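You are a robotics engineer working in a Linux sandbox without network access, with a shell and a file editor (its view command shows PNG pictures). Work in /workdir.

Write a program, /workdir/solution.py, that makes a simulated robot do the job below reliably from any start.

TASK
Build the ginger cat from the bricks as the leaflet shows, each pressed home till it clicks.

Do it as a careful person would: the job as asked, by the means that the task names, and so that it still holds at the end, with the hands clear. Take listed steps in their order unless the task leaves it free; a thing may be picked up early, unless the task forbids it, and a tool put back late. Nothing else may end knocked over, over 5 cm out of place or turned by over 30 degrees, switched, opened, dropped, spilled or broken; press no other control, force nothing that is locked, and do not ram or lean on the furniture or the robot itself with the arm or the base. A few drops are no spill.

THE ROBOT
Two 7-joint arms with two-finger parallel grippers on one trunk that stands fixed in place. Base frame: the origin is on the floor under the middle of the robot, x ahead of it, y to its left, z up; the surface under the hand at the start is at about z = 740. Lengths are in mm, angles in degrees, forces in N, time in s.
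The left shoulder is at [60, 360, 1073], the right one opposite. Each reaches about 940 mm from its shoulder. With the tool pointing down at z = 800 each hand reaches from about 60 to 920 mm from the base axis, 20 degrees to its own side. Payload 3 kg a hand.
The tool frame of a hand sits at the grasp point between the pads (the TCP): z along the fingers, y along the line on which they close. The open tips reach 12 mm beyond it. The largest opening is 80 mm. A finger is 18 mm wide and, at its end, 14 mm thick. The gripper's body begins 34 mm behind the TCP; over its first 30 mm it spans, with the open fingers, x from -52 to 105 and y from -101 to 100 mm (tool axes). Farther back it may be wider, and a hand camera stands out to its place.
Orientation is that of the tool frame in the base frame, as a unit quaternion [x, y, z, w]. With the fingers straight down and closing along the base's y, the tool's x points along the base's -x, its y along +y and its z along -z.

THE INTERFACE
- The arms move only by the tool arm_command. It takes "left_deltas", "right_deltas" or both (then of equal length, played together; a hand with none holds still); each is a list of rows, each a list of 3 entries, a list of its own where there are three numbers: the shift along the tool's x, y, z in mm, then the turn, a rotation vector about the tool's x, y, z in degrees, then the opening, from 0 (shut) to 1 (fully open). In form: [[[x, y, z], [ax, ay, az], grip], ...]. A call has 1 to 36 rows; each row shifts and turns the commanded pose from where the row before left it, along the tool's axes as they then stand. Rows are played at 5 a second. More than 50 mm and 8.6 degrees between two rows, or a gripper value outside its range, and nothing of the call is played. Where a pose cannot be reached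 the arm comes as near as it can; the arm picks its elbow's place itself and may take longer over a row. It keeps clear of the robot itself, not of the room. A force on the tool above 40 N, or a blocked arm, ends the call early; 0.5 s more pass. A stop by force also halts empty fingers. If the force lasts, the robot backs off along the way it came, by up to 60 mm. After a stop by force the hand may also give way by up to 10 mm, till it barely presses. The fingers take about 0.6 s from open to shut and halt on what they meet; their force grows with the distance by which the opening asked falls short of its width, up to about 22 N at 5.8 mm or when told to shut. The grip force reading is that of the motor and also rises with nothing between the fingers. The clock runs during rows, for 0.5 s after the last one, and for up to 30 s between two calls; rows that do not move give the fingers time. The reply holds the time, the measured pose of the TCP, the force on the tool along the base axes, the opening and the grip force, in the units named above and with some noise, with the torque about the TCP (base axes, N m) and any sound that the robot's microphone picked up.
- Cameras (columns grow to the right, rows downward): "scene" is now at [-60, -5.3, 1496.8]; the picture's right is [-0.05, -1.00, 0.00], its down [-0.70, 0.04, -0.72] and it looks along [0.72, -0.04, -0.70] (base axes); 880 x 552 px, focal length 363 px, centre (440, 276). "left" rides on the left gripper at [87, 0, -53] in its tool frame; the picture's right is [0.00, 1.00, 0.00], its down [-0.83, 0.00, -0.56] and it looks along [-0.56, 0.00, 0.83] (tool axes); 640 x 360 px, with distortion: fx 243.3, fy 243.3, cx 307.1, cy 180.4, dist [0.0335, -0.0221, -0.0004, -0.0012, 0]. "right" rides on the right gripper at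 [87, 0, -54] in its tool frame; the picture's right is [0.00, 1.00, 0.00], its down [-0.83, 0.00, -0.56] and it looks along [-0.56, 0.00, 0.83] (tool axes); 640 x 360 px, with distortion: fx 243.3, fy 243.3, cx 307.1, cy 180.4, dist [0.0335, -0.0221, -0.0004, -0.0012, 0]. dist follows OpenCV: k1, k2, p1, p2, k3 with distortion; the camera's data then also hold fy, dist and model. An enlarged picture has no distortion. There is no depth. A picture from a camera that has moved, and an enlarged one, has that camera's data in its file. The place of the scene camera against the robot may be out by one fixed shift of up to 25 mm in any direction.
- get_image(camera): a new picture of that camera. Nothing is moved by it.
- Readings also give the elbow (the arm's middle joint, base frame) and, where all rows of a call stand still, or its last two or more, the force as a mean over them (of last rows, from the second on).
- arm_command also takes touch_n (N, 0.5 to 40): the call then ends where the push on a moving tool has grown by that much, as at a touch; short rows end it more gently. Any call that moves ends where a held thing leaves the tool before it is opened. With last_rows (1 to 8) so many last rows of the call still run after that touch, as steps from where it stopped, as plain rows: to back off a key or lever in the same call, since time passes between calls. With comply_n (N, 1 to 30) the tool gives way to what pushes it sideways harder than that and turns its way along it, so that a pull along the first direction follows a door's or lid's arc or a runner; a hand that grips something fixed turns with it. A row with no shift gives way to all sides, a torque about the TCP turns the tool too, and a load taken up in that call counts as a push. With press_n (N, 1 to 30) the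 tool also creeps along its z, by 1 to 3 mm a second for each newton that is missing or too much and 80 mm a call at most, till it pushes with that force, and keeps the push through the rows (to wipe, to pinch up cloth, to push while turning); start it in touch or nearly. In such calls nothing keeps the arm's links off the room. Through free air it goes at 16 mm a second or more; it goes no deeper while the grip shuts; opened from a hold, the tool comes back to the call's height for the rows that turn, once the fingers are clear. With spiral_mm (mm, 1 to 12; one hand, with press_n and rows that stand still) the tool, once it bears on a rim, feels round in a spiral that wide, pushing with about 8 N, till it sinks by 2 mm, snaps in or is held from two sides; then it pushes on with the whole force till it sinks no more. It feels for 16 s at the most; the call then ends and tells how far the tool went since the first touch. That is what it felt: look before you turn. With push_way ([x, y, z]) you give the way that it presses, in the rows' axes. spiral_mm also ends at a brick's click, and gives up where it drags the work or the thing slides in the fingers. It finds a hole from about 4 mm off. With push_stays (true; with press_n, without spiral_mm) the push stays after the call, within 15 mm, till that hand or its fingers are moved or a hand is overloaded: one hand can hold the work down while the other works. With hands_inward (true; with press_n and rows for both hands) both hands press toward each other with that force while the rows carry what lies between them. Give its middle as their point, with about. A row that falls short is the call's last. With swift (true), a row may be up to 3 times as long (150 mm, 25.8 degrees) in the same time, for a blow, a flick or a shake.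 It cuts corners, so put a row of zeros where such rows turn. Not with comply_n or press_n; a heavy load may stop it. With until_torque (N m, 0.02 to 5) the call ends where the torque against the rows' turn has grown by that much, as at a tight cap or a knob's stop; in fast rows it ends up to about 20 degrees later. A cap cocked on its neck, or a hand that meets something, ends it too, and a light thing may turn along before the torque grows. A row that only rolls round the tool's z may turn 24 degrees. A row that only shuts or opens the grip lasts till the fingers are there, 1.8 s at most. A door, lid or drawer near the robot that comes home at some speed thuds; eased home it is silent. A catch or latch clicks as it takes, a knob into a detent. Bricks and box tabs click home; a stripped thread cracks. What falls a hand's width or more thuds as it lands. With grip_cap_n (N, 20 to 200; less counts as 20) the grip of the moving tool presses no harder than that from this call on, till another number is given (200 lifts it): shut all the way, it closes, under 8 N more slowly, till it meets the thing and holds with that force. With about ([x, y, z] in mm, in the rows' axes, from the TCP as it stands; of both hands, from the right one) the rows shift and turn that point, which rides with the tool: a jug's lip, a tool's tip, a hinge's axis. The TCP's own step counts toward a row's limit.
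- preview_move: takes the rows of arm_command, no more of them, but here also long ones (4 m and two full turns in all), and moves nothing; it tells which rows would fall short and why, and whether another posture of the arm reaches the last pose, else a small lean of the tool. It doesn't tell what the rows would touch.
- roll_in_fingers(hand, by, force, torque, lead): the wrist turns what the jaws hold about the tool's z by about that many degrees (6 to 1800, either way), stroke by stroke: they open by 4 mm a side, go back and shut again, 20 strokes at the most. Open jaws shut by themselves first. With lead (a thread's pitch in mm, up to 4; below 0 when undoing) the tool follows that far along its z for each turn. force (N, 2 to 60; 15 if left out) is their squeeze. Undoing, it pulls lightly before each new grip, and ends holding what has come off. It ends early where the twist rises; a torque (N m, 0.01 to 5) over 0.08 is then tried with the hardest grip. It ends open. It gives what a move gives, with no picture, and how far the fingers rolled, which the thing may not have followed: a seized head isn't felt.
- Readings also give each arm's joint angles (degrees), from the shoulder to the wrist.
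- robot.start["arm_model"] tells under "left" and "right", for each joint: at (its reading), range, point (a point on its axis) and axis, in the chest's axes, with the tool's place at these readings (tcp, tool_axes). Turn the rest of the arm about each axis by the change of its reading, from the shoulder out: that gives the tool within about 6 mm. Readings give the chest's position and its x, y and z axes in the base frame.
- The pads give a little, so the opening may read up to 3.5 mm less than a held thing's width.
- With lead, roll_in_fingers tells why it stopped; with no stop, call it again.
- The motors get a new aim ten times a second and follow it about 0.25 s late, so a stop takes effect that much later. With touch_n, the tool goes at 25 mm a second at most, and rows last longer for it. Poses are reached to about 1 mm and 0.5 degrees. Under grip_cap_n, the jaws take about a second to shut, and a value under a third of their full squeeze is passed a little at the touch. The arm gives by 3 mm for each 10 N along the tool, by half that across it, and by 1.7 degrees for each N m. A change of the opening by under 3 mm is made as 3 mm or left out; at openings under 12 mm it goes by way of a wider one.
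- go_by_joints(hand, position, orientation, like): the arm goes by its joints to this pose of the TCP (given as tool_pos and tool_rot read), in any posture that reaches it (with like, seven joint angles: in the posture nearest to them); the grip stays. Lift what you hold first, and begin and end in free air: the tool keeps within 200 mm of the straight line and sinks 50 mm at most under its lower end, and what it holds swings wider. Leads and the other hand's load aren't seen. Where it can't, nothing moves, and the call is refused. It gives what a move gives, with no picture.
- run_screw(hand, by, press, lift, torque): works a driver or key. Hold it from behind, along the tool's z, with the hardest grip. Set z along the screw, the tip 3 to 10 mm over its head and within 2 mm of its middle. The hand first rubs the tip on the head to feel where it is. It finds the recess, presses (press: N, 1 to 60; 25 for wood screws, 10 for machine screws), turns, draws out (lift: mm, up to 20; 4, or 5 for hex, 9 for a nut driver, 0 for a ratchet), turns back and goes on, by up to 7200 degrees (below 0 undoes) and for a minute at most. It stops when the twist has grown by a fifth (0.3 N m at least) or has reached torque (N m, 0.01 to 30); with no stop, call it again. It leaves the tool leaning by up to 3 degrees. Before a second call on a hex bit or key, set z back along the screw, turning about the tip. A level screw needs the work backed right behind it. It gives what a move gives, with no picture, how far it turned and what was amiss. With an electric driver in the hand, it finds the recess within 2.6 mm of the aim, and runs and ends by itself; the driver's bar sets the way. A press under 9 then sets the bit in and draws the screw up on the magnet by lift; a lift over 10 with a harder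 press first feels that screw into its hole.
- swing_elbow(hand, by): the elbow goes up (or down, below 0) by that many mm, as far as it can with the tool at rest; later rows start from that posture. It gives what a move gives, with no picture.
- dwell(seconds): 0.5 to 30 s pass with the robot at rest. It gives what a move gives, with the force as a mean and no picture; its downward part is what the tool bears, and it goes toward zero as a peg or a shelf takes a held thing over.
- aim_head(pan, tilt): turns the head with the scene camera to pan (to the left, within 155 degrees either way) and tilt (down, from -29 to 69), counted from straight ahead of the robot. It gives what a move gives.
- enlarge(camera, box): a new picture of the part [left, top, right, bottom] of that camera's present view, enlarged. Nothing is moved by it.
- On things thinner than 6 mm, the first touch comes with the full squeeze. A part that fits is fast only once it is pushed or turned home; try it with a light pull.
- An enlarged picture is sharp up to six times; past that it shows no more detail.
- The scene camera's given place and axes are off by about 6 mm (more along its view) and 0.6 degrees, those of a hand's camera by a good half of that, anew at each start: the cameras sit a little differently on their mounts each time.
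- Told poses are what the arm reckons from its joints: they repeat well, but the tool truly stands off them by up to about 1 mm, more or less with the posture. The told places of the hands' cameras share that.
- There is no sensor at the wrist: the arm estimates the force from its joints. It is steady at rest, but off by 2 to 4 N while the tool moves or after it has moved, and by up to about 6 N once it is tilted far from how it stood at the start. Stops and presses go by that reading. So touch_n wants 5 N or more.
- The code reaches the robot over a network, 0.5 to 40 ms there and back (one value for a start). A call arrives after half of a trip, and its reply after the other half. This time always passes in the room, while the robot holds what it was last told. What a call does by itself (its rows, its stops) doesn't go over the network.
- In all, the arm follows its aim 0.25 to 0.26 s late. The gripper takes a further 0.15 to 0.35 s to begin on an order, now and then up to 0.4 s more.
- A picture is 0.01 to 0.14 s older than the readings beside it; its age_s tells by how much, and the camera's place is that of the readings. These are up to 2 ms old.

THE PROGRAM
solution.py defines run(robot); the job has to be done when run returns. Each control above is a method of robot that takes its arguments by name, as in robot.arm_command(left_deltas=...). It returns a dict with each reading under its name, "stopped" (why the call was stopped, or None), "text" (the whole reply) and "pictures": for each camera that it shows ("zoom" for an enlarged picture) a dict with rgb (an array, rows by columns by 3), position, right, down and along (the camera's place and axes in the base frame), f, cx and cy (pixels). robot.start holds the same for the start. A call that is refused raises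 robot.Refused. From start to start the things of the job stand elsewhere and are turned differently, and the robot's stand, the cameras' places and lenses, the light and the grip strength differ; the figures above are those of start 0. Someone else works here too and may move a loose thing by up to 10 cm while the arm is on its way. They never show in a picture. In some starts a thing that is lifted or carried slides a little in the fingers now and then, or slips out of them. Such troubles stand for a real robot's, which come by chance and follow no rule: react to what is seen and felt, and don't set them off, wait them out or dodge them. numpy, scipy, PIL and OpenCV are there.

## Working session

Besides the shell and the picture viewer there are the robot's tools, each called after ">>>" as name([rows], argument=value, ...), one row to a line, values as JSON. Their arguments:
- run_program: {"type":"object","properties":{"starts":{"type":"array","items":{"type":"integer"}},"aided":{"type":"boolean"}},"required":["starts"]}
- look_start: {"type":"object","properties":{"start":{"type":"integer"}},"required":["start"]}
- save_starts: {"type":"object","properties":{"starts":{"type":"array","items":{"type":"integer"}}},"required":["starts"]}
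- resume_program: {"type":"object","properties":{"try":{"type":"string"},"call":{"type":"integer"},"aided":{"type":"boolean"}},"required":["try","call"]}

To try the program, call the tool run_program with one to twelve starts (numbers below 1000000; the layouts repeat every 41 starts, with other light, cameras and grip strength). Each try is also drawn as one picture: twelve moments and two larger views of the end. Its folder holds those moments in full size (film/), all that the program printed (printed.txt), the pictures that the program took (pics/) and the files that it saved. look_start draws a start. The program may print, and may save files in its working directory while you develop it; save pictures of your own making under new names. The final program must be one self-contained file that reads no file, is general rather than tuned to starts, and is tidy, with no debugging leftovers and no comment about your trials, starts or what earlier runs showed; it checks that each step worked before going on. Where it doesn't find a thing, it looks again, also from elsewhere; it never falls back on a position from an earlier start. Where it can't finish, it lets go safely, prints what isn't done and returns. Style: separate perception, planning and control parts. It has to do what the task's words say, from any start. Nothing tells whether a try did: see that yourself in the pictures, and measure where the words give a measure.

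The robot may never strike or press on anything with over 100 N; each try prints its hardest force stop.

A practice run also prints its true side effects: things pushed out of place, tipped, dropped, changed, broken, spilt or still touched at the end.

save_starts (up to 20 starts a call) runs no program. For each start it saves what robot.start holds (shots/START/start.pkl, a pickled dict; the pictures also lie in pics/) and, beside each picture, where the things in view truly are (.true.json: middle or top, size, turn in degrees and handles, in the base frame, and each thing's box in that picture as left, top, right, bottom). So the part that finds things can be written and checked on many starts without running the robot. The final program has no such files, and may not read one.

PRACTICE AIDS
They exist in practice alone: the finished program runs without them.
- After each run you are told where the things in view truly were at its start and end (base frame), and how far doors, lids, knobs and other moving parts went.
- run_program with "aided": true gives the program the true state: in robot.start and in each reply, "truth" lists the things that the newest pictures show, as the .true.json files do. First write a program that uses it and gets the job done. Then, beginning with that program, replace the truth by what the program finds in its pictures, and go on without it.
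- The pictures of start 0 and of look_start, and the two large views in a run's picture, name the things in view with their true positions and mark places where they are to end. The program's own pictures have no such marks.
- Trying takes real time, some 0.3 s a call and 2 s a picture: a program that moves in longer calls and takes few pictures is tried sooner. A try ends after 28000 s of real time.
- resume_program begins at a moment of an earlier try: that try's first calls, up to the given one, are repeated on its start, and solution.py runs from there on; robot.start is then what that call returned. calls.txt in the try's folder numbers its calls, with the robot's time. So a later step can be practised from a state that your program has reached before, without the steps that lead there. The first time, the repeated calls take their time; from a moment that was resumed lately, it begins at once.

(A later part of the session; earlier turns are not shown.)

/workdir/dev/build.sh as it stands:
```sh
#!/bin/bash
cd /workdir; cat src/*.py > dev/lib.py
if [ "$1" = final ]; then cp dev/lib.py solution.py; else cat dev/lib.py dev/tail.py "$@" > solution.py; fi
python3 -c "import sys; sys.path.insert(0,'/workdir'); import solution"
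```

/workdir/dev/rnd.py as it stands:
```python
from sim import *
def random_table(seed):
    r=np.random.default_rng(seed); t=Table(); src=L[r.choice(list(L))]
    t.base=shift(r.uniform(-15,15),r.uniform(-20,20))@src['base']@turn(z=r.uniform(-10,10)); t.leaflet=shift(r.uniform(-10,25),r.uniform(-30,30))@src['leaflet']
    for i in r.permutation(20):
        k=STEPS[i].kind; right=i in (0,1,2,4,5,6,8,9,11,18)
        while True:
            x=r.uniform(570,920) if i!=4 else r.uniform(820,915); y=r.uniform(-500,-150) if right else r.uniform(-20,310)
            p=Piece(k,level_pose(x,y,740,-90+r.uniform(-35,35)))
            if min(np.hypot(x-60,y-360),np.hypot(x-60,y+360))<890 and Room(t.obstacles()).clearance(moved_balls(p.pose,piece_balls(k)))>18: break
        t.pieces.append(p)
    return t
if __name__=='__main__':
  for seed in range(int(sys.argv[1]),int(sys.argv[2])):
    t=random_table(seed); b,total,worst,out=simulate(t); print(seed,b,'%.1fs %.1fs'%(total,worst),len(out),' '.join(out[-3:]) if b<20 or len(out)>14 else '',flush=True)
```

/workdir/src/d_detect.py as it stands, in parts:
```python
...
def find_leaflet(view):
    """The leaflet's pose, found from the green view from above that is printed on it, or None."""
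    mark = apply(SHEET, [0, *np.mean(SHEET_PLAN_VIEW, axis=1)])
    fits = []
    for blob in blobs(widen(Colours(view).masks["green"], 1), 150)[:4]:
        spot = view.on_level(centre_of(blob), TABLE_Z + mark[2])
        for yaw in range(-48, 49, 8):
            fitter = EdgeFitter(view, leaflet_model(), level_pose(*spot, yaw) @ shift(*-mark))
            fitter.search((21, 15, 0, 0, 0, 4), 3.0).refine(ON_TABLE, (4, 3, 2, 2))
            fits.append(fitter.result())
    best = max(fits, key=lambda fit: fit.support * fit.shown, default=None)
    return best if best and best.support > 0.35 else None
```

View /tmp/m.png

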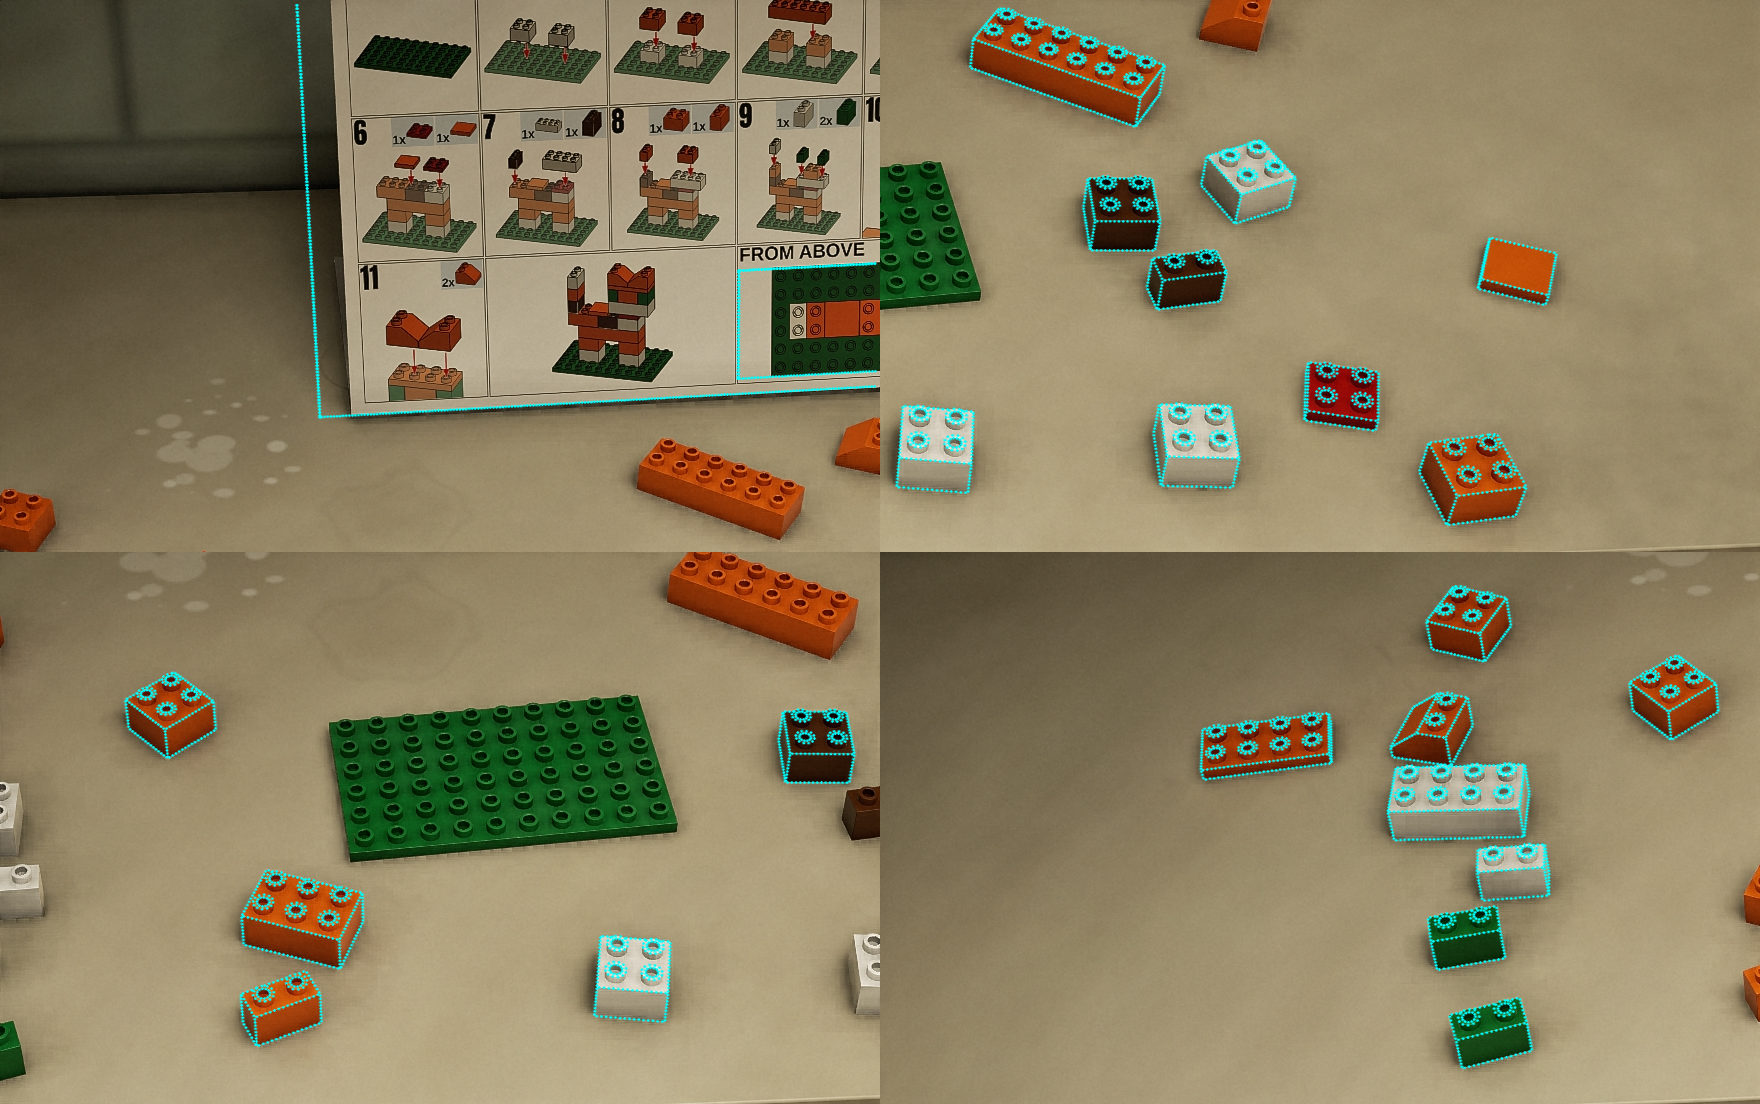

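```bash
cd /workdir && sed -i 's/return best if best and best.support > 0.35 else None/return best if best and best.support > 0.5 and best.shown > 0.45 else None/' src/d_detect.py && dev/build.sh final && cd dev && export OMP_NUM_THREADS=1 && python3 mklay.py | cut -c1-200; python3 rnd.py 0 50 > /tmp/r1 & python3 rnd.py 50 100 > /tmp/r2; wait; cat /tmp/r1 /tmp/r2 | awk '$2<20 || $5>14 || $4+0>4'; cat /tmp/r1 /tmp/r2 | awk '{n+=$5; t+=$3} END{print NR,n/NR,t/NR}'
```

```text
0 ['scene', 'scene', 'scene', 'leaf'] 20 [] True
1 ['scene', 'scene', 'scene', 'leaf'] 20 [] True
2 ['scene', 'scene', 'scene', 'leaf'] 19 [Kind(colour='orange', form='slope', columns=2, rows=2, bevel=0.25)] True
3 ['scene', 'scene', 'scene', 'leaf'] 19 [Kind(colour='white', form='brick', columns=2, rows=2, bevel=0.25)] True
4 ['scene', 'scene', 'scene', 'leaf'] 20 [] True
5 ['scene', 'scene', 'scene', 'leaf'] 20 [] True
7 ['scene', 'scene', 'scene', 'leaf'] 20 [] True
10 ['scene', 'scene', 'scene', 'leaf'] 19 [Kind(colour='orange', form='slope', columns=2, rows=2, bevel=0.25)] True
11 ../runs/017_start11/log.txt 20
13 ../runs/017_start13/log.txt 20
14 ../runs/017_start14/log.txt 20
15 ../runs/017_start15/log.txt 20
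6 ../runs/017_start6/log.txt 20
8 ../runs/017_start8/log.txt 20
9 ../runs/017_start9/log.txt 20
16 20 6.7s 1.2s 16 16:carry(white 1x2 brick l 0 111mm) 17:carry(orange 2x4 plate l 0 147mm) 19:carry(orange 2x2 slope l 33 265mm)
25 17 1.1s 0.3s 10 15:carry(green 1x2 brick l 0 190mm) 17:push(orange 2x4 plate l 40 90mm) FAIL there is no way to take the orange 2x4 plate
32 20 4.3s 1.1s 16 17:carry(orange 2x4 plate l 0 178mm) 18:carry(orange 2x2 slope l 0 15mm) 19:carry(orange 2x2 slope r -26 93mm)
82 17 15.2s 1.4s 12 15:carry(green 1x2 brick l 0 79mm) 16:carry(white 1x2 brick l 0 128mm) FAIL there is no way to take the orange 2x4 plate
100 10.49 1.572
```

```bash
cd /workdir; ls; wc -l src/*.py dev/tail.py; cat dev/tail.py; cat dev/build.sh; cat dev/sum.sh; cat dev/state.py
```

```text
data
dev
pics
runs
shots
solution.py
src
start0
   16 src/a_head.py
  314 src/b_geometry.py
  277 src/c_fit.py
  286 src/d_detect.py
   32 src/e_calib.py
  212 src/f_sight.py
  360 src/g_plan.py
  101 src/h_control.py
  317 src/i_job.py
  104 dev/tail.py
 2019 total


# ---- development logging (not in the final program)
import time as _time, pickle as _pickle, traceback as _tb, os as _os
np.set_printoptions(precision=2, suppress=True, linewidth=220)
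_LOG = []
_N = [0]
def log(*a):
    with open('log.txt', 'a') as f:
        print('[%d]' % _N[0], *a, file=f)
class _Spy:
    def __init__(s, robot):
        s._r = robot; s.start = robot.start; s.Refused = robot.Refused; s.last = robot.start
    def __getattr__(s, name):
        fn = getattr(s._r, name)
        def call(**kw):
            r = fn(**kw); _N[0] += 1; s.last = r
            if name == 'arm_command':
                h = 'left' if 'left_deltas' in kw else 'right'
                T = shift(*r[h + '_tool_pos']); T[:3, :3] = Rotation.from_quat(r[h + '_tool_rot']).as_matrix()
                log('   cmd', h[0], len(kw[h + '_deltas']), 't%.0f' % r['clock'], tool_numbers(T, h), 'F', r.get(h + '_mean force', r[h + '_force']), 'o', r[h + '_opening'], r[h + '_grip_force'],
                    {k: v for k, v in kw.items() if 'deltas' not in k} or '', r.get('stopped') or '', r.get('heard') or '')
            return r
        return call
def _fmt(x):
    if isinstance(x, np.ndarray) and x.shape == (4, 4): return str(np.r_[x[:3, 3], yaw_of(x), x[2, :2] * 57.3])
    if isinstance(x, Piece): return '<%s %s %.2f>' % (x.kind, _fmt(x.pose), x.support)
    if isinstance(x, Fit): return '<fit %s sup %.2f shown %.2f>' % (_fmt(x.pose), x.support, x.shown)
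    if isinstance(x, Step): return 'step%d %s' % (STEPS.index(x), x.kind)
    if isinstance(x, Grasp): return '<grasp %s %s open %s cost %.1f>' % (x.side, tool_numbers(x.tool, x.side), x.opening, x.cost)
    if isinstance(x, (list, tuple)): return '[' + ', '.join(map(_fmt, x)) + ']'
    if isinstance(x, View): return 'view'
    return str(x)
def _trace(cls, *names, result=False):
    for name in names:
        def make(fn, name):
            def w(self, *a, **k):
                if not result: log(name, *map(_fmt, a))
                r = fn(self, *a, **k)
                if result: log(' ', name, '->', _fmt(r))
                return r
            return w
        if hasattr(cls, name): setattr(cls, name, make(getattr(cls, name), name))
_trace(Builder, 'add', 'carry', 'take', 'set_down', 'press', 'drag', 'recover', 'push_home')
_trace(Sight, 'look_at_piece', 'read_hold', result=True)
_seat = Sight.look_at_seat
def _look_at_seat(self, step, hold):
    b = self.table.base
    hold = _seat(self, step, hold)
    with open('seats.pkl', 'ab') as f: _pickle.dump(dict(n=_N[0], step=STEPS.index(step), hold=hold, base=self.table.base), f)
    log('  seat hold', _fmt(hold), 'base moved', to_vector(inverse(b) @ self.table.base), 'rel', to_vector(inverse(self.table.base @ step.seat) @ self.arms['right'].pose @ hold))
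    return hold
Sight.look_at_seat = _look_at_seat
_solve = solve_camera
def solve_camera(*a):
    r = _solve(*a); log('  camera', len(a[0]), to_vector(r[0]), _fmt(r[1]), '%.2f' % r[2]); return r
_survey = Sight.survey
def _surv(self):
    _survey(self); log('survey', len(self.table.pieces), 'leaflet', _fmt(self.table.leaflet), '\n    ' + '\n    '.join(map(_fmt, self.table.pieces)))
Sight.survey = _surv
_enl = Sight.enlarge
def _enlarge(self, name, pixels):
    v = _enl(self, name, pixels)
    with open('views.pkl', 'ab') as f:
        _pickle.dump(dict(n=_N[0], name=name, corr=self.corrections[name], tool=v.tool, gap=self.arms[name].gap if name in self.arms else 0, base=self.table.base, built=self.table.built,
                          leaflet=self.table.leaflet, pieces=[(KINDS.index(p.kind), p.pose) for p in self.table.pieces]), f)
    return v
Sight.enlarge = _enlarge
_Trouble_init = Trouble.__init__
def _ti(self, *a):
    _Trouble_init(self, *a); log('TROUBLE', *a)
Trouble.__init__ = _ti
import io as _io, base64 as _b64, zlib as _zlib
class _P(_pickle.Pickler):
    def persistent_id(s, o):
        if isinstance(o, _Spy): return 'robot'
        if isinstance(o, type) and globals().get(o.__name__) is o and o.__name__ not in ('Rotation', 'ConvexHull'): return o.__name__
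def checkpoint(builder, label, **extra):
    b = _io.BytesIO(); _P(b).dump((builder, extra))
    with open('states.pkl', 'ab') as f: _pickle.dump((_N[0], label, _zlib.compress(b.getvalue())), f)
    log('CHECKPOINT', label)
def _restore(blob, robot):
    class U(_pickle.Unpickler):
        def persistent_load(s, i): return robot if i == 'robot' else globals()[i]
    return U(_io.BytesIO(_zlib.decompress(blob))).load()
_advance = Builder.advance
def _adv(self):
    checkpoint(self, 'advance %d' % self.table.built); return _advance(self)
Builder.advance = _adv
_STATE = None
def _entry(builder, **extra): builder.work()
_run = run
def run(robot):
    try:
        if _STATE:
            _N[0] = _STATE[0]; builder, extra = _restore(_b64.b64decode(_STATE[1]), _Spy(robot)); _entry(builder, **extra)
        else: _run(_Spy(robot))
    except Exception as e:
        log(_tb.format_exc()); print('EXC', repr(e))
_play = Arm.play
def _pl(self, poses, **o):
    r = _play(self, poses, **o); e = to_vector(inverse(poses[-1]) @ self.pose)
    log('      err', self.pose[:3, 3] - poses[-1][:3, 3], e[3:]); return r
Arm.play = _pl
#!/bin/bash
cd /workdir; cat src/*.py > dev/lib.py
if [ "$1" = final ]; then cp dev/lib.py solution.py; else cat dev/lib.py dev/tail.py "$@" > solution.py; fi
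python3 -c "import sys; sys.path.insert(0,'/workdir'); import solution"
#!/bin/bash
# compact view of a run's log
d=$(ls -d /workdir/runs/$1* | head -1)
awk '/      err/{next} / press step/{p=1; f=""; print; next} /cmd/{ if(p){ match($0,/F \[[^]]*\]/); s=substr($0,RSTART+3,RLENGTH-4); n=split(s,a,","); match($0,/\[ *[0-9.]+ +[-0-9.]+ +[0-9.]+/); split(substr($0,RSTART+1,RLENGTH-1),b," "); f=f sprintf(" %.0f@%s",a[3],b[3]); if($0~/click/) f=f "*"; } else if ($0~/stop|click|thud/) print; next} {if(p){print "      forces" f; p=0}} /read_hold|CHECK|camera|^    </{next} {print}' $d/log.txt | sed -E 's/ +/ /g' | cut -c1-${2:-190}
#!/usr/bin/env python3
import sys,pickle,glob,base64
d=glob.glob(f'/workdir/runs/{sys.argv[1]}*')[0]; S=[]
with open(d+'/states.pkl','rb') as f:
    while True:
        try: S.append(pickle.load(f))
        except EOFError: break
if len(sys.argv)<3: print(d,[(n,l) for n,l,_ in S])
else:
    n,l,b=[s for s in S if str(s[0])==sys.argv[2] or s[1]==sys.argv[2]][0]
    open('/workdir/dev/S.py','w').write(f'\n_STATE = ({n}, {base64.b64encode(b)!r})\n'); print(d.split('/')[-1],n,l)
```

```bash
cd /workdir; cat src/a_head.py src/b_geometry.py
```

```text
"""Builds the leaflet's ginger cat on the green base plate.

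Parts of this file: geometry and the leaflet's model, perception, planning, control, the job.
Lengths are in mm, angles in degrees, forces in N. Poses are 4 x 4 matrices in the base frame.
"""
import copy
import itertools
from collections import Counter
from dataclasses import dataclass, replace
from functools import lru_cache, partial

import cv2
import numpy as np
from scipy.optimize import least_squares
from scipy.spatial import ConvexHull
from scipy.spatial.transform import Rotation


# ======================================================================================
# Geometry
# ======================================================================================

def shift(x=0.0, y=0.0, z=0.0):
    pose = np.eye(4)
    pose[:3, 3] = x, y, z
    return pose


def turn(x=0.0, y=0.0, z=0.0):
    """The turn by a rotation vector."""
    pose = np.eye(4)
    pose[:3, :3] = Rotation.from_rotvec([x, y, z], degrees=True).as_matrix()
    return pose


def from_vector(six):
    return shift(*six[:3]) @ turn(*six[3:])


def to_vector(pose):
    return np.r_[pose[:3, 3], Rotation.from_matrix(pose[:3, :3]).as_rotvec(degrees=True)]


def level_pose(x, y, z, yaw):
    return shift(x, y, z) @ turn(z=yaw)


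def inverse(pose):
    return np.linalg.inv(pose)


def apply(pose, points):
    return np.asarray(points, float) @ pose[:3, :3].T + pose[:3, 3]


def tilt_of(pose):
    return np.degrees(np.arccos(np.clip(pose[2, 2], -1, 1)))


def heading(vector):
    return np.degrees(np.arctan2(vector[1], vector[0]))


def yaw_of(pose):
    return heading(pose[:, 0])


def wrap(angle, period=360.0):
    return (angle + period / 2) % period - period / 2


def gap(first, second):
    """The level distance between two poses."""
    return float(np.linalg.norm(first[:2, 3] - second[:2, 3]))


def box(xs, ys, zs):
    return np.array(list(itertools.product(xs, ys, zs)), float)


def square(reach, zs=(0,)):
    return box((-reach, reach), (-reach, reach), zs)


class Solid:
    """A convex body, given by its corners."""

    def __init__(self, corners, planes=None):
        self.corners = np.asarray(corners, float)
        if planes is None:
            planes = np.unique(ConvexHull(self.corners).equations.round(6), axis=0)
        self.planes = planes

    def moved(self, pose):
        return Solid(apply(pose, self.corners), self.planes @ inverse(pose))

    def heights(self, points):
        """How far each point lies outside each face."""
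        return points @ self.planes[:, :3].T + self.planes[:, 3]

    def distance(self, points):
        """A lower bound of each point's distance from the body; below 0 inside it."""
        return self.heights(points).max(axis=-1)

    def hides(self, points, eye, skin=0.15):
        """Which points have this body between them and the eye."""
        start = self.heights(points) + skin
        rate = self.heights(eye) + skin - start
        crossing = -start / np.where(np.abs(rate) < 1e-9, 1e-9, rate)
        enters = np.where(rate < 0, crossing, 0.0).max(axis=1)
        leaves = np.where(rate >= 0, crossing, 1.0).min(axis=1)
        return np.maximum(enters, 0.0) < np.minimum(leaves, 1.0)

    def edges(self):
        """Each edge as its two ends and the normals of its two faces."""
        on_face = np.abs(self.heights(self.corners)) < 1e-3
        for i, j in itertools.combinations(range(len(self.corners)), 2):
            faces = np.flatnonzero(on_face[i] & on_face[j])
            if len(faces) == 2:
                yield self.corners[i], self.corners[j], *self.planes[faces, :3]


# ======================================================================================
# The bricks and the leaflet's model
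# ======================================================================================

TABLE_Z = 740.0
PITCH = 16.0
BRICK = 19.2
FLAT = 6.4
STUD_HEIGHT = 4.2
STUD_RADIUS = 4.6
HOLE_RADIUS = 2.87
SLOPE_LIP = 6.7


@dataclass(frozen=True)
class Kind:
    """A sort of piece. Its frame lies in the middle of its underside, x along the cat."""
    colour: str
    form: str
    columns: int
    rows: int = 2
    bevel: float = 0.25

    def __str__(self):
        return "{} {}x{} {}".format(self.colour, *sorted((self.rows, self.columns)), self.form)

    @property
    def height(self):
        return BRICK if self.form in ("brick", "slope") else FLAT

    @property
    def half(self):
        return np.array([self.columns, self.rows]) * PITCH / 2 - self.bevel

    @property
    def period(self):
        """The smallest turn after which the piece looks the same."""
        return 360 if self.form == "slope" else 90 if self.columns == self.rows else 180

    @property
    @lru_cache(maxsize=None)
    def body(self):
        x, y = self.half
        if self.form != "slope":
            return Solid(box((-x, x), (-y, y), (0, self.height)))
        side = [(-x, 0), (x, 0), (x, SLOPE_LIP), (0, BRICK), (-x, BRICK)]
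        return Solid([(along, across, up) for along, up in side for across in (-y, y)])

    @property
    @lru_cache(maxsize=None)
    def bounds(self):
        """The box round the piece and its studs."""
        x, y = self.half
        return Solid(box((-x, x), (-y, y), (0, self.height + (self.form != "tile") * STUD_HEIGHT)))

    @property
    def studs(self):
        """The foot of each stud."""
        columns = {"tile": 0, "slope": 1}.get(self.form, self.columns)
        xs = (np.arange(columns) - (self.columns - 1) / 2) * PITCH
        ys = (np.arange(self.rows) - (self.rows - 1) / 2) * PITCH
        return box(xs, ys, [self.height]).reshape(-1, 3)


BASE = Kind("green", "plate", 10, 6, 0.0)


@dataclass(frozen=True)
class Step:
    """One piece of the leaflet: its first column on the base, and how high it stands on it.

    grip_at: where along it the fingers take it, over the studs that it goes on and off its neighbour.
    beside: on which side along the cat it has a neighbour by then.
    """
    number: int
    kind: Kind
    column: int
    bricks_below: int
    flats_below: int = 0
    yaw: int = 0
    grip_at: float = 0.0
    beside: int = 0

    @property
    def seat(self):
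        """The piece's pose in the frame of the base."""
        along = (self.column + (self.kind.columns - BASE.columns) / 2) * PITCH
        up = self.bricks_below * BRICK + (1 + self.flats_below) * FLAT
        return level_pose(along, 0, up, self.yaw)


STEPS = (
    Step(2, Kind("white", "brick", 2), 2, 0),
    Step(2, Kind("white", "brick", 2), 6, 0),
    Step(3, Kind("orange", "brick", 2), 2, 1),
    Step(3, Kind("orange", "brick", 2), 6, 1),
    Step(4, Kind("orange", "brick", 6), 2, 2),
    Step(5, Kind("white", "brick", 2), 6, 3),
    Step(5, Kind("brown", "brick", 2), 4, 3, beside=1),
    Step(5, Kind("orange", "brick", 3), 1, 3, grip_at=8, beside=1),
    Step(6, Kind("red", "plate", 2), 6, 4),
    Step(6, Kind("orange", "tile", 2), 3, 4),
    Step(7, Kind("white", "brick", 4), 5, 4, 1),
    Step(7, Kind("brown", "brick", 1), 1, 4),
    Step(8, Kind("orange", "brick", 2), 6, 5, 1),
    Step(8, Kind("orange", "brick", 1), 1, 5),
    Step(9, Kind("green", "brick", 1), 5, 5, 1, grip_at=-3.5, beside=1),
    Step(9, Kind("green", "brick", 1), 8, 5, 1, grip_at=3.5, beside=-1),
    Step(9, Kind("white", "brick", 1), 1, 6),
    Step(10, Kind("orange", "plate", 4), 5, 6, 1),
    Step(11, Kind("orange", "slope", 2), 5, 6, 2),
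    Step(11, Kind("orange", "slope", 2), 7, 6, 2, yaw=180, beside=-1),
)
KINDS = tuple(dict.fromkeys(step.kind for step in STEPS))


def studs_under(step):
    """How many studs a piece goes on."""
    studs = np.vstack([apply(seat, kind.studs) for kind, seat in cat_parts(STEPS.index(step))])
    return int((step.kind.body.moved(step.seat).distance(studs + [0, 0, 1]) < 0).sum())


def cat_parts(count):
    """The base and the first so many pieces, each as its kind and its pose on the base."""
    return [(BASE, np.eye(4))] + [(step.kind, step.seat) for step in STEPS[:count]]


# The leaflet is an A3 sheet on a stand. Its frame lies in the middle of its foot, x to the back.
SHEET = turn(y=28)
SHEET_SIZE = ((-211, 211), (0, 300))
SHEET_PLAN_VIEW = ((-179, -63), (10, 79))
LEAFLET_STAND = Solid(np.vstack([apply(SHEET, box([-4], (-216, 216), (-3, 305))),
                                 box([200], (-216, 216), (-1, 270))]))


# ======================================================================================
# The robot's shape and reach
# ======================================================================================

SHOULDER = {"left": np.array([60, 360, 1073.0]), "right": np.array([60, -360, 1073.0])}
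OUTWARD = {"left": 1, "right": -1}
ARM_LENGTH = 719.0
WRIST_BACK, WRIST_ASIDE = 207.0, 88.0
DOWN = turn(y=180)
TIP = 12.4
WIDEST = 80.0

# Balls round the gripper's body, its connector, its camera and the wrist: x, y, z, radius.
HAND_BALLS = np.array(
    [(0, y, -53, 25) for y in range(-84, 85, 14)] + [(0, y, -85, 36) for y in range(-72, 73, 24)]
    + [(-40, y, z, 24) for y in (-5, 5) for z in (-56, -72)] + [(90, 0, -67, 29), (55, 0, -80, 18)]
    + [(0, 0, -140, 55), (0, 0, -200, 55), (0, -70, -135, 32)], float)


@lru_cache(maxsize=None)
def finger_solids(opening):
    """The two fingers in the tool frame, each as its padded end and its slanting shank."""
    solids = []
    for side in (-1, 1):
        def across(*ys):
            return side * (opening / 2 + np.array(ys))
        solids.append(Solid(box((-9, 9), across(0, 15), (-6, TIP))))
        solids.append(Solid(np.vstack([box((-9, 9), across(9, 15), [-6]),
                                       box((-10.5, 10.5), across(11, 26), (-23, -34))])))
    return solids


def tool_pose(position, yaw, lean=(0, 0)):
    """The fingers down, turned by yaw about the upright, then leant by a level rotation vector."""
    return shift(*position) @ turn(*lean) @ turn(z=yaw) @ DOWN


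def tool_numbers(pose, side):
    """Position, yaw and lean of a tool pose; the yaw lies within the turn that this wrist makes."""
    axis = np.cross([0, 0, -1], pose[:3, 2])
    size = np.linalg.norm(axis)
    lean = axis[:2] / max(size, 1e-9) * np.degrees(np.arctan2(size, -pose[2, 2]))
    middle = -54 * OUTWARD[side]
    return np.r_[pose[:3, 3], middle + wrap(yaw_of(turn(*-lean) @ pose @ DOWN) - middle), lean]


def tool_path(start, goal, side, shares):
    """Poses on the way between two tool poses."""
    first, last = tool_numbers(start, side), tool_numbers(goal, side)
    steps = [first + share * (last - first) for share in shares]
    return [tool_pose(step[:3], step[3], step[4:]) for step in steps]


def wrist_of(pose, side):
    foot = pose[:3, 3] - WRIST_BACK * pose[:3, 2]
    aside = SHOULDER[side] - foot
    aside -= (aside @ pose[:3, 2]) * pose[:3, 2]
    return foot + WRIST_ASIDE * aside / np.linalg.norm(aside)


def outward(pose, side):
    """The level direction from an arm's shoulder to a pose."""
    out = pose[:2, 3] - SHOULDER[side][:2]
    return out / np.linalg.norm(out)


def reach_left(pose, side):
    """How much farther the arm could stretch at this pose; below 0 if the wrist cannot take it."""
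    out = outward(pose, side)
    twist = (heading(out) - tool_numbers(pose, side)[3]) * OUTWARD[side]
    if not -105 < twist < 197 or pose[:2, 2] @ out > 0.7:
        return -np.inf
    return ARM_LENGTH - np.linalg.norm(wrist_of(pose, side) - SHOULDER[side])
```

```bash
cd /workdir; cat src/i_job.py
```

```text
# ======================================================================================
# The job
# ======================================================================================

PATIENCE = 20
FORCE_PER_STUD = 2.4
BEFORE_SEAT = 70.0


class Builder:
    """Carries out the leaflet's steps, and checks each of them."""

    def __init__(self, robot):
        self.errors = Trouble, robot.Refused
        self.table = Table()
        self.arms = {side: Arm(robot, side) for side in SHOULDER}
        self.sight = Sight(robot, self.arms, self.table)
        self.planner = Planner(self.table)
        self.carrying = None
        self.doubts = []

    # ---- moving about

    def travel(self, side, goal):
        arm, start, load = self.arms[side], self.arms[side].aim, None
        if self.carrying and self.carrying.grasp.side == side:
            start = shift(z=20) @ start
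            load = moved_balls(self.carrying.grasp.hold, piece_balls(self.carrying.piece.kind))
        way = [goal]
        if self.table.base is not None:
            way = self.planner.way(side, start, goal, round(max(arm.opening, arm.gap)), load)
        arm.move([start] + way, stride=40 if load is None else 30)

    def park(self, *sides):
        for side in sides:
            rest = tool_pose((470, 520 * OUTWARD[side], TABLE_Z + 260), 0)
            if gap(self.arms[side].aim, rest) > 5:
                self.travel(side, rest)

    def use(self, side):
        """An arm, with the other one out of its way."""
        self.park("left" if side == "right" else "right")
        return self.arms[side]

    # ---- getting one's bearings

    def find_work(self):
        """Finds the base and the leaflet roughly: with the scene camera, or else with a hand's."""
        base = leaflet = None
        self.park(*self.arms)
        for name in ("scene", "right", "left"):
            if name in self.arms:
                self.use(name)
                self.travel(name, tool_pose((520, 100 * OUTWARD[name], TABLE_Z + 260), 0) @ turn(y=-15))
            view = self.sight.overview(name)
            fit = find_base(view, 0, 30) if base is None else None
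            if fit:
                base = level_pose(*view.on_level(view.project(fit.pose[:3, 3]), TABLE_Z), yaw_of(fit.pose))
            leaflet = leaflet or find_leaflet(view)
            if base is not None and leaflet:
                self.table.base, self.table.leaflet = facing_like(base, turn(z=-90)), shift(x=-25) @ leaflet.pose
                return
        raise Trouble("the base or the leaflet is not in sight")

    def calibrate_hand(self, side, stands, base_doubt):
        """Finds a hand camera's true place by looking at the bare base from several stands."""
        self.use(side)
        sightings = []
        for offset, yaw, pitch in stands:
            self.travel(side, tool_pose(self.table.base[:3, 3] + offset, yaw) @ turn(y=pitch))
            sighting = self.sight.sight_base(side, 12 if sightings else 40, 10)
            if sighting:
                sightings.append(sighting)
                correction, base, misfit = solve_camera(sightings, (3.5, 0.4), self.table.base, base_doubt)
                if side == "right":
                    self.table.base, self.sight.corrections[side] = base, correction
        if len(sightings) < 3 or misfit > 0.8:
            raise Trouble("the base was not seen alike from all stands")
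        self.sight.corrections[side] = correction

    def get_bearings(self):
        table, sight = self.table, self.sight
        self.find_work()
        self.calibrate_hand("right", [((-60, 0, 130), 0, 0), ((-50, 0, 115), 0, 25), ((-50, 0, 115), -50, 0),
                                      ((-40, -20, 115), 90, 20), ((-50, -20, 115), 150, 0)], 50)
        self.calibrate_hand("left", [((-110, 110, 130), yaw, 0) for yaw in (0, -50, -110)], 1.5)
        self.park("left")
        sighting = sight.sight_base("scene", 60, 30)
        if not sighting:
            raise Trouble("the scene camera does not see the base")
        sight.corrections["scene"] = solve_camera([sighting], (15, 0.6), table.base, 0.1)[0]
        sight.survey()
        self.planner.mark_out_ground()
        self.search()

    # ---- finding pieces

    def seek(self, place):
        """Looks round a place with a hand's camera, from up to three sides, till no piece is missing."""
        place = np.r_[place[:2], TABLE_Z]
        for side, stand in self.planner.stands(place):
            self.use(side).opening = WIDEST
            self.travel(side, stand)
            self.sight.look_for_missing(side, place)
            if not self.table.missing():
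                break

    def search(self):
        """Goes over the table with the hands' cameras while pieces are missing."""
        for place in self.planner.search_places():
            if self.table.missing():
                self.seek(place)

    def come_over(self, piece, grasp):
        """Brings the hand over a piece, and gives the piece as it lies now."""
        self.use(grasp.side).opening = max(grasp.opening, 28)
        self.travel(grasp.side, grasp.tool @ shift(z=-APPROACH))
        seen = self.sight.look_at_piece(grasp.side, piece)
        if seen is None:
            raise Trouble("the {} is no longer there".format(piece.kind), piece.pose[:3, 3])
        return seen

    # ---- taking, carrying and pushing

    def back_out(self, arm, opening):
        arm.grip(opening)
        self.carrying = None
        arm.move([arm.aim @ shift(z=-APPROACH)], stride=20)

    def give_up_grasp(self, move, reason):
        self.planner.failed.append(move.grasp.tool)
        self.back_out(self.arms[move.grasp.side], move.grasp.opening)
        self.table.pieces.remove(move.piece)
        raise Trouble("{} the {}".format(reason, move.piece.kind), move.piece.pose[:3, 3])

    def reach(self, move):
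        """Brings the fingers down to a piece, ready to stop at a touch."""
        grasp, arm = move.grasp, self.use(move.grasp.side)
        arm.opening = grasp.opening
        self.travel(grasp.side, grasp.tool @ shift(z=-36))
        if not arm.glide([grasp.tool], stride=5, touch_n=TOUCH):
            self.give_up_grasp(move, "the fingers met something by")
        return arm

    def take(self, move):
        arm = self.reach(move)
        arm.grip(0)
        if not 2 * move.piece.kind.half.min() - 4 < arm.gap < move.grasp.width + 2:
            self.give_up_grasp(move, "the fingers missed")
        self.table.pieces.remove(move.piece)
        self.carrying = move

    def set_down(self, move):
        arm, kind, goal = self.arms[move.grasp.side], move.piece.kind, move.end @ move.grasp.hold
        self.travel(arm.side, shift(z=32) @ move.end)
        arm.glide([move.end], stride=5, touch_n=TOUCH - 3)
        self.back_out(arm, move.grasp.opening)
        if move.piece.standing:
            self.table.note([settled(kind, goal)])
        else:
            self.seek(goal[:3, 3])

    def carry(self, move):
        self.take(move)
        self.set_down(move)

    def push(self, move):
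        arm = self.reach(move)
        travel = move.end[:3, 3] - move.grasp.tool[:3, 3]
        self.table.pieces.remove(move.piece)
        arm.glide([move.end], stride=5, touch_n=TOUCH)
        clear = shift(*-4 * travel / np.linalg.norm(travel)) @ arm.aim
        arm.move([clear, clear @ shift(z=-APPROACH)], stride=20)
        if not move.piece.standing:
            self.sight.follow_base(arm.side)
        self.seek(move.piece.pose[:3, 3] + travel)

    # ---- building

    def over_seat(self, step, hold, rise, aside=0.0, before=0.0):
        """The tool's pose with the piece over its seat: aside from its neighbour, before it toward the robot."""
        return self.table.base @ shift(-aside * step.beside, -before, rise) @ step.seat @ inverse(hold)

    def look_at_seat(self, step, hold):
        """The measured hold, if the fingers can still set the piece on its seat."""
        hold = self.sight.look_at_seat(step, hold)
        if abs(2 * step.kind.half[1] - 0.5 - self.arms["right"].gap) > 3 or not fingers_have_room(step, hold):
            raise Trouble("the {} has slid too far in the fingers".format(step.kind))
        return hold

    def come_to_seat(self, step, hold):
        rise = max(12, 40 - step.seat[2, 3])
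        self.travel("right", self.over_seat(step, hold, rise, 3, BEFORE_SEAT))
        hold = self.look_at_seat(step, hold)
        self.arms["right"].move([self.over_seat(step, hold, up, 3) for up in (rise, 12)], stride=14)
        return self.look_at_seat(step, hold)

    def seat(self, step, hold):
        """Works the held piece on to its studs. True if it clicked, False if it only went part of the way."""
        arm, clicks = self.arms["right"], self.arms["right"].clicks
        for attempt in range(4):
            arm.rub(self.over_seat(step, hold, STUD_HEIGHT), 1.7 + 0.5 * attempt)
            sunk = arm.press(FORCE_PER_STUD * studs_under(step) + 5 + min(2 * attempt, 4))
            if arm.clicks > clicks or sunk > 0.9:
                return arm.clicks > clicks
            arm.move([self.over_seat(step, hold, 12, 2)], stride=4)
            hold = self.look_at_seat(step, hold)
        raise Trouble("the {} does not go on its studs".format(step.kind))

    def press_on_top(self, step):
        """Presses a piece that stands on its seat with the shut fingers. True if it clicked."""
        arm, clicks = self.arms["right"], self.arms["right"].clicks
        top = self.table.base @ step.seat @ fingertips_on(step)
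        arm.opening = 0
        arm.move([shift(z=up) @ top for up in (30, 6)], stride=10)
        arm.press(HARDEST - 3)
        arm.opening = 44
        arm.move([shift(z=30) @ top], stride=10)
        return arm.clicks > clicks

    def check_home(self, step, clicked):
        """Looks at a piece that was let go on its seat, and presses it again if it is not home."""
        rise = self.sight.rise_on_seat(step)
        if rise is None and not clicked:
            raise Trouble("the {} is not on its seat".format(step.kind), (self.table.base @ step.seat)[:3, 3])
        if not clicked or rise is not None and rise > 1.8:
            if not (self.press_on_top(step) or clicked):
                self.doubts.append("the {} of step {} was not heard to click".format(step.kind, step.number))

    def add(self, move):
        step, arm = STEPS[self.table.built], self.arms["right"]
        self.take(move)
        clicked = self.seat(step, self.come_to_seat(step, move.grasp.hold))
        arm.grip(move.grasp.width + 12)
        self.carrying = None
        arm.glide([shift(z=45) @ arm.aim], stride=15)
        self.check_home(step, clicked)
        self.table.built += 1

    def advance(self):
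        """Makes one move, after a close look at the piece that it is about."""
        planned = self.planner.next_move()
        move = self.planner.move_for(self.come_over(planned.piece, planned.grasp))
        if move:
            {"add": self.add, "carry": self.carry, "push": self.push}[move.action](move)

    # ---- troubles

    def empty_hand(self):
        """Sets down a piece that is still held. Gives the place where it was lost, if it was."""
        move, arm = self.carrying, self.arms[self.carrying.grasp.side]
        arm.grip(0)
        piece = Piece(move.piece.kind, arm.pose @ move.grasp.hold)
        if arm.gap > 5:
            near = self.planner.set_down(piece, [replace(move.grasp, tool=arm.pose)])
            self.set_down(near or replace(move, piece=piece, end=move.grasp.tool))
            return None
        self.back_out(arm, move.grasp.opening)
        return piece.pose[:3, 3]

    def recover(self, place):
        """Empties the hand, and brings what is known of the table up to date."""
        if self.carrying:
            place = self.empty_hand()
        if place is not None:
            self.seek(place)
        if place is None or self.table.missing():
            self.park(*self.arms)
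            self.sight.follow_base("scene")
            self.sight.survey()
            self.search()

    def build(self):
        """Goes on while there is progress. Gives the last trouble, if the cat was not finished."""
        trouble, pending, idle = None, False, 0
        while self.table.built < len(STEPS) and idle < PATIENCE:
            built = self.table.built
            try:
                if self.planner.ground is None:
                    idle += PATIENCE // 4
                    self.get_bearings()
                    idle = 0
                elif pending:
                    self.recover(getattr(trouble, "place", None))
                else:
                    self.advance()
                pending = False
            except self.errors as error:
                trouble, pending = error, True
            idle = 0 if self.table.built > built else idle + 1
        return trouble

    def finish(self):
        """Lets go of what is held, and takes both hands away from the work."""
        for _ in range(3):
            try:
                if self.carrying:
                    self.empty_hand()
                self.park(*self.arms)
                return
            except self.errors:
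                continue


def run(robot):
    builder = Builder(robot)
    trouble = builder.build()
    builder.finish()
    left = STEPS[builder.table.built:]
    for doubt in builder.doubts:
        print("Not sure:", doubt)
    if left:
        print("Not done: {} pieces, from the {} of step {} on; {}.".format(len(left), left[0].kind, left[0].number, trouble))
    else:
        print("The cat is built.")
```

```bash
cd /workdir; cat src/h_control.py
```

```text
# ======================================================================================
# Control
# ======================================================================================

TOUCH = 9.0
HARDEST = 32.0
STIFFNESS = 1.75
OUTWARD_GIVE = 0.3
RUB_DEPTH = 2.4


class Arm:
    """One arm: its readings, the pose that it was last told to take, and its moves."""

    def __init__(self, robot, side):
        self.robot, self.side = robot, side
        self.clicks = 0
        self.read(robot.start)
        self.aim = self.pose
        self.opening = min(self.gap, WIDEST)

    def read(self, reply):
        self.pose = shift(*reply[self.side + "_tool_pos"])
        self.pose[:3, :3] = Rotation.from_quat(reply[self.side + "_tool_rot"]).as_matrix()
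        self.force = np.array(reply.get(self.side + "_mean force", reply[self.side + "_force"]))
        self.gap = reply[self.side + "_opening"]
        self.stopped = reply.get("stopped")
        self.clicks += "click" in str(reply.get("heard"))

    def play(self, poses, **options):
        """Plays a row for each pose. False if the arm was stopped or fell short on the way."""
        for first in range(0, len(poses), 36):
            rows, aim = [], self.aim
            for pose in poses[first:first + 36]:
                change = to_vector(inverse(aim) @ pose).round(1)
                rows.append([change[:3].tolist(), change[3:].tolist(), round(self.opening / WIDEST, 2)])
                aim = aim @ from_vector(change)
            self.read(self.robot.arm_command(**{self.side + "_deltas": rows}, **options))
            error, load = to_vector(inverse(aim) @ self.pose), np.linalg.norm(self.force)
            if np.linalg.norm(error[:3]) > 5 + load or np.linalg.norm(error[3:]) > 3 + load / 5:
                self.stopped = self.stopped or "it fell short"
            self.aim = self.pose if self.stopped else aim
            if self.stopped:
                return False
        return True

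    def glide(self, goals, stride=40.0, **options):
        """Goes through these poses, each leg begun and ended gently. False if the arm was stopped."""
        poses, start = [], self.aim
        for goal in goals:
            change = tool_numbers(goal, self.side) - tool_numbers(start, self.side)
            count = max(np.linalg.norm(change[:3]) / stride, (abs(change[3]) + np.linalg.norm(change[4:])) / 8)
            if count > 1e-3:
                speeds = np.ones(int(np.ceil(count)) + 1)
                speeds[[0, -1]] = 0.5
                poses += tool_path(start, goal, self.side, np.cumsum(speeds) / speeds.sum())
            start = goal
        far = np.linalg.norm(start[:3, 3] - self.aim[:3, 3]) > 20
        arrived = self.play(poses + [start], **options)
        if arrived and far and not options:
            # The robot's own aim drifts from the sum of the rows; the measured pose shows by how much.
            self.aim = self.aim @ from_vector(0.35 * to_vector(inverse(self.aim) @ self.pose))
        return arrived

    def move(self, goals, stride=40.0):
        if not self.glide(goals, stride):
            raise Trouble("the {} arm was stopped: {}".format(self.side, self.stopped))

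    def grip(self, opening):
        self.opening = opening
        self.play([self.aim] * 3)

    def pressing(self, pose, depth):
        """The aim that presses straight down at a pose, though the arm gives outward under the load."""
        return shift(*-OUTWARD_GIVE * depth * outward(pose, self.side), -depth) @ pose

    def rub(self, touch, radius):
        """Bears lightly on what it touches at this pose and circles, so that a brick drops over the studs."""
        radii = np.r_[np.linspace(0, radius, 17), np.linspace(radius, 0, 7), 0]
        angles = np.arange(len(radii)) * np.pi / 4
        centre = self.pressing(touch, RUB_DEPTH)
        down = tool_path(self.aim, shift(z=1) @ touch, self.side, (0.5, 1)) + [self.pressing(touch, 1)]
        circles = [shift(r * np.cos(angle), r * np.sin(angle)) @ centre for r, angle in zip(radii, angles)]
        if not self.play(down + circles):
            raise Trouble("the piece could not be laid on the studs: {}".format(self.stopped))

    def press(self, force):
        """Presses down with this force, and harder while the work sinks, till a click. Gives how far it sank."""
        clicks, height, sunk = self.clicks, self.pose[2, 3], 0.0
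        for _ in range(14):
            if self.clicks > clicks or sunk > 8 or self.force[2] > (HARDEST if sunk > 0.9 else force):
                break
            more = max((force - self.force[2]) / STIFFNESS, 0) + 2
            depths = *np.linspace(0, more, int(more / 1.5) + 2)[1:], more, more
            if not self.play([self.pressing(self.aim, depth) for depth in depths]):
                return np.inf
            sunk = height - self.pose[2, 3]
        self.glide([shift(z=-0.3) @ self.pose], stride=6)
        return sunk
```

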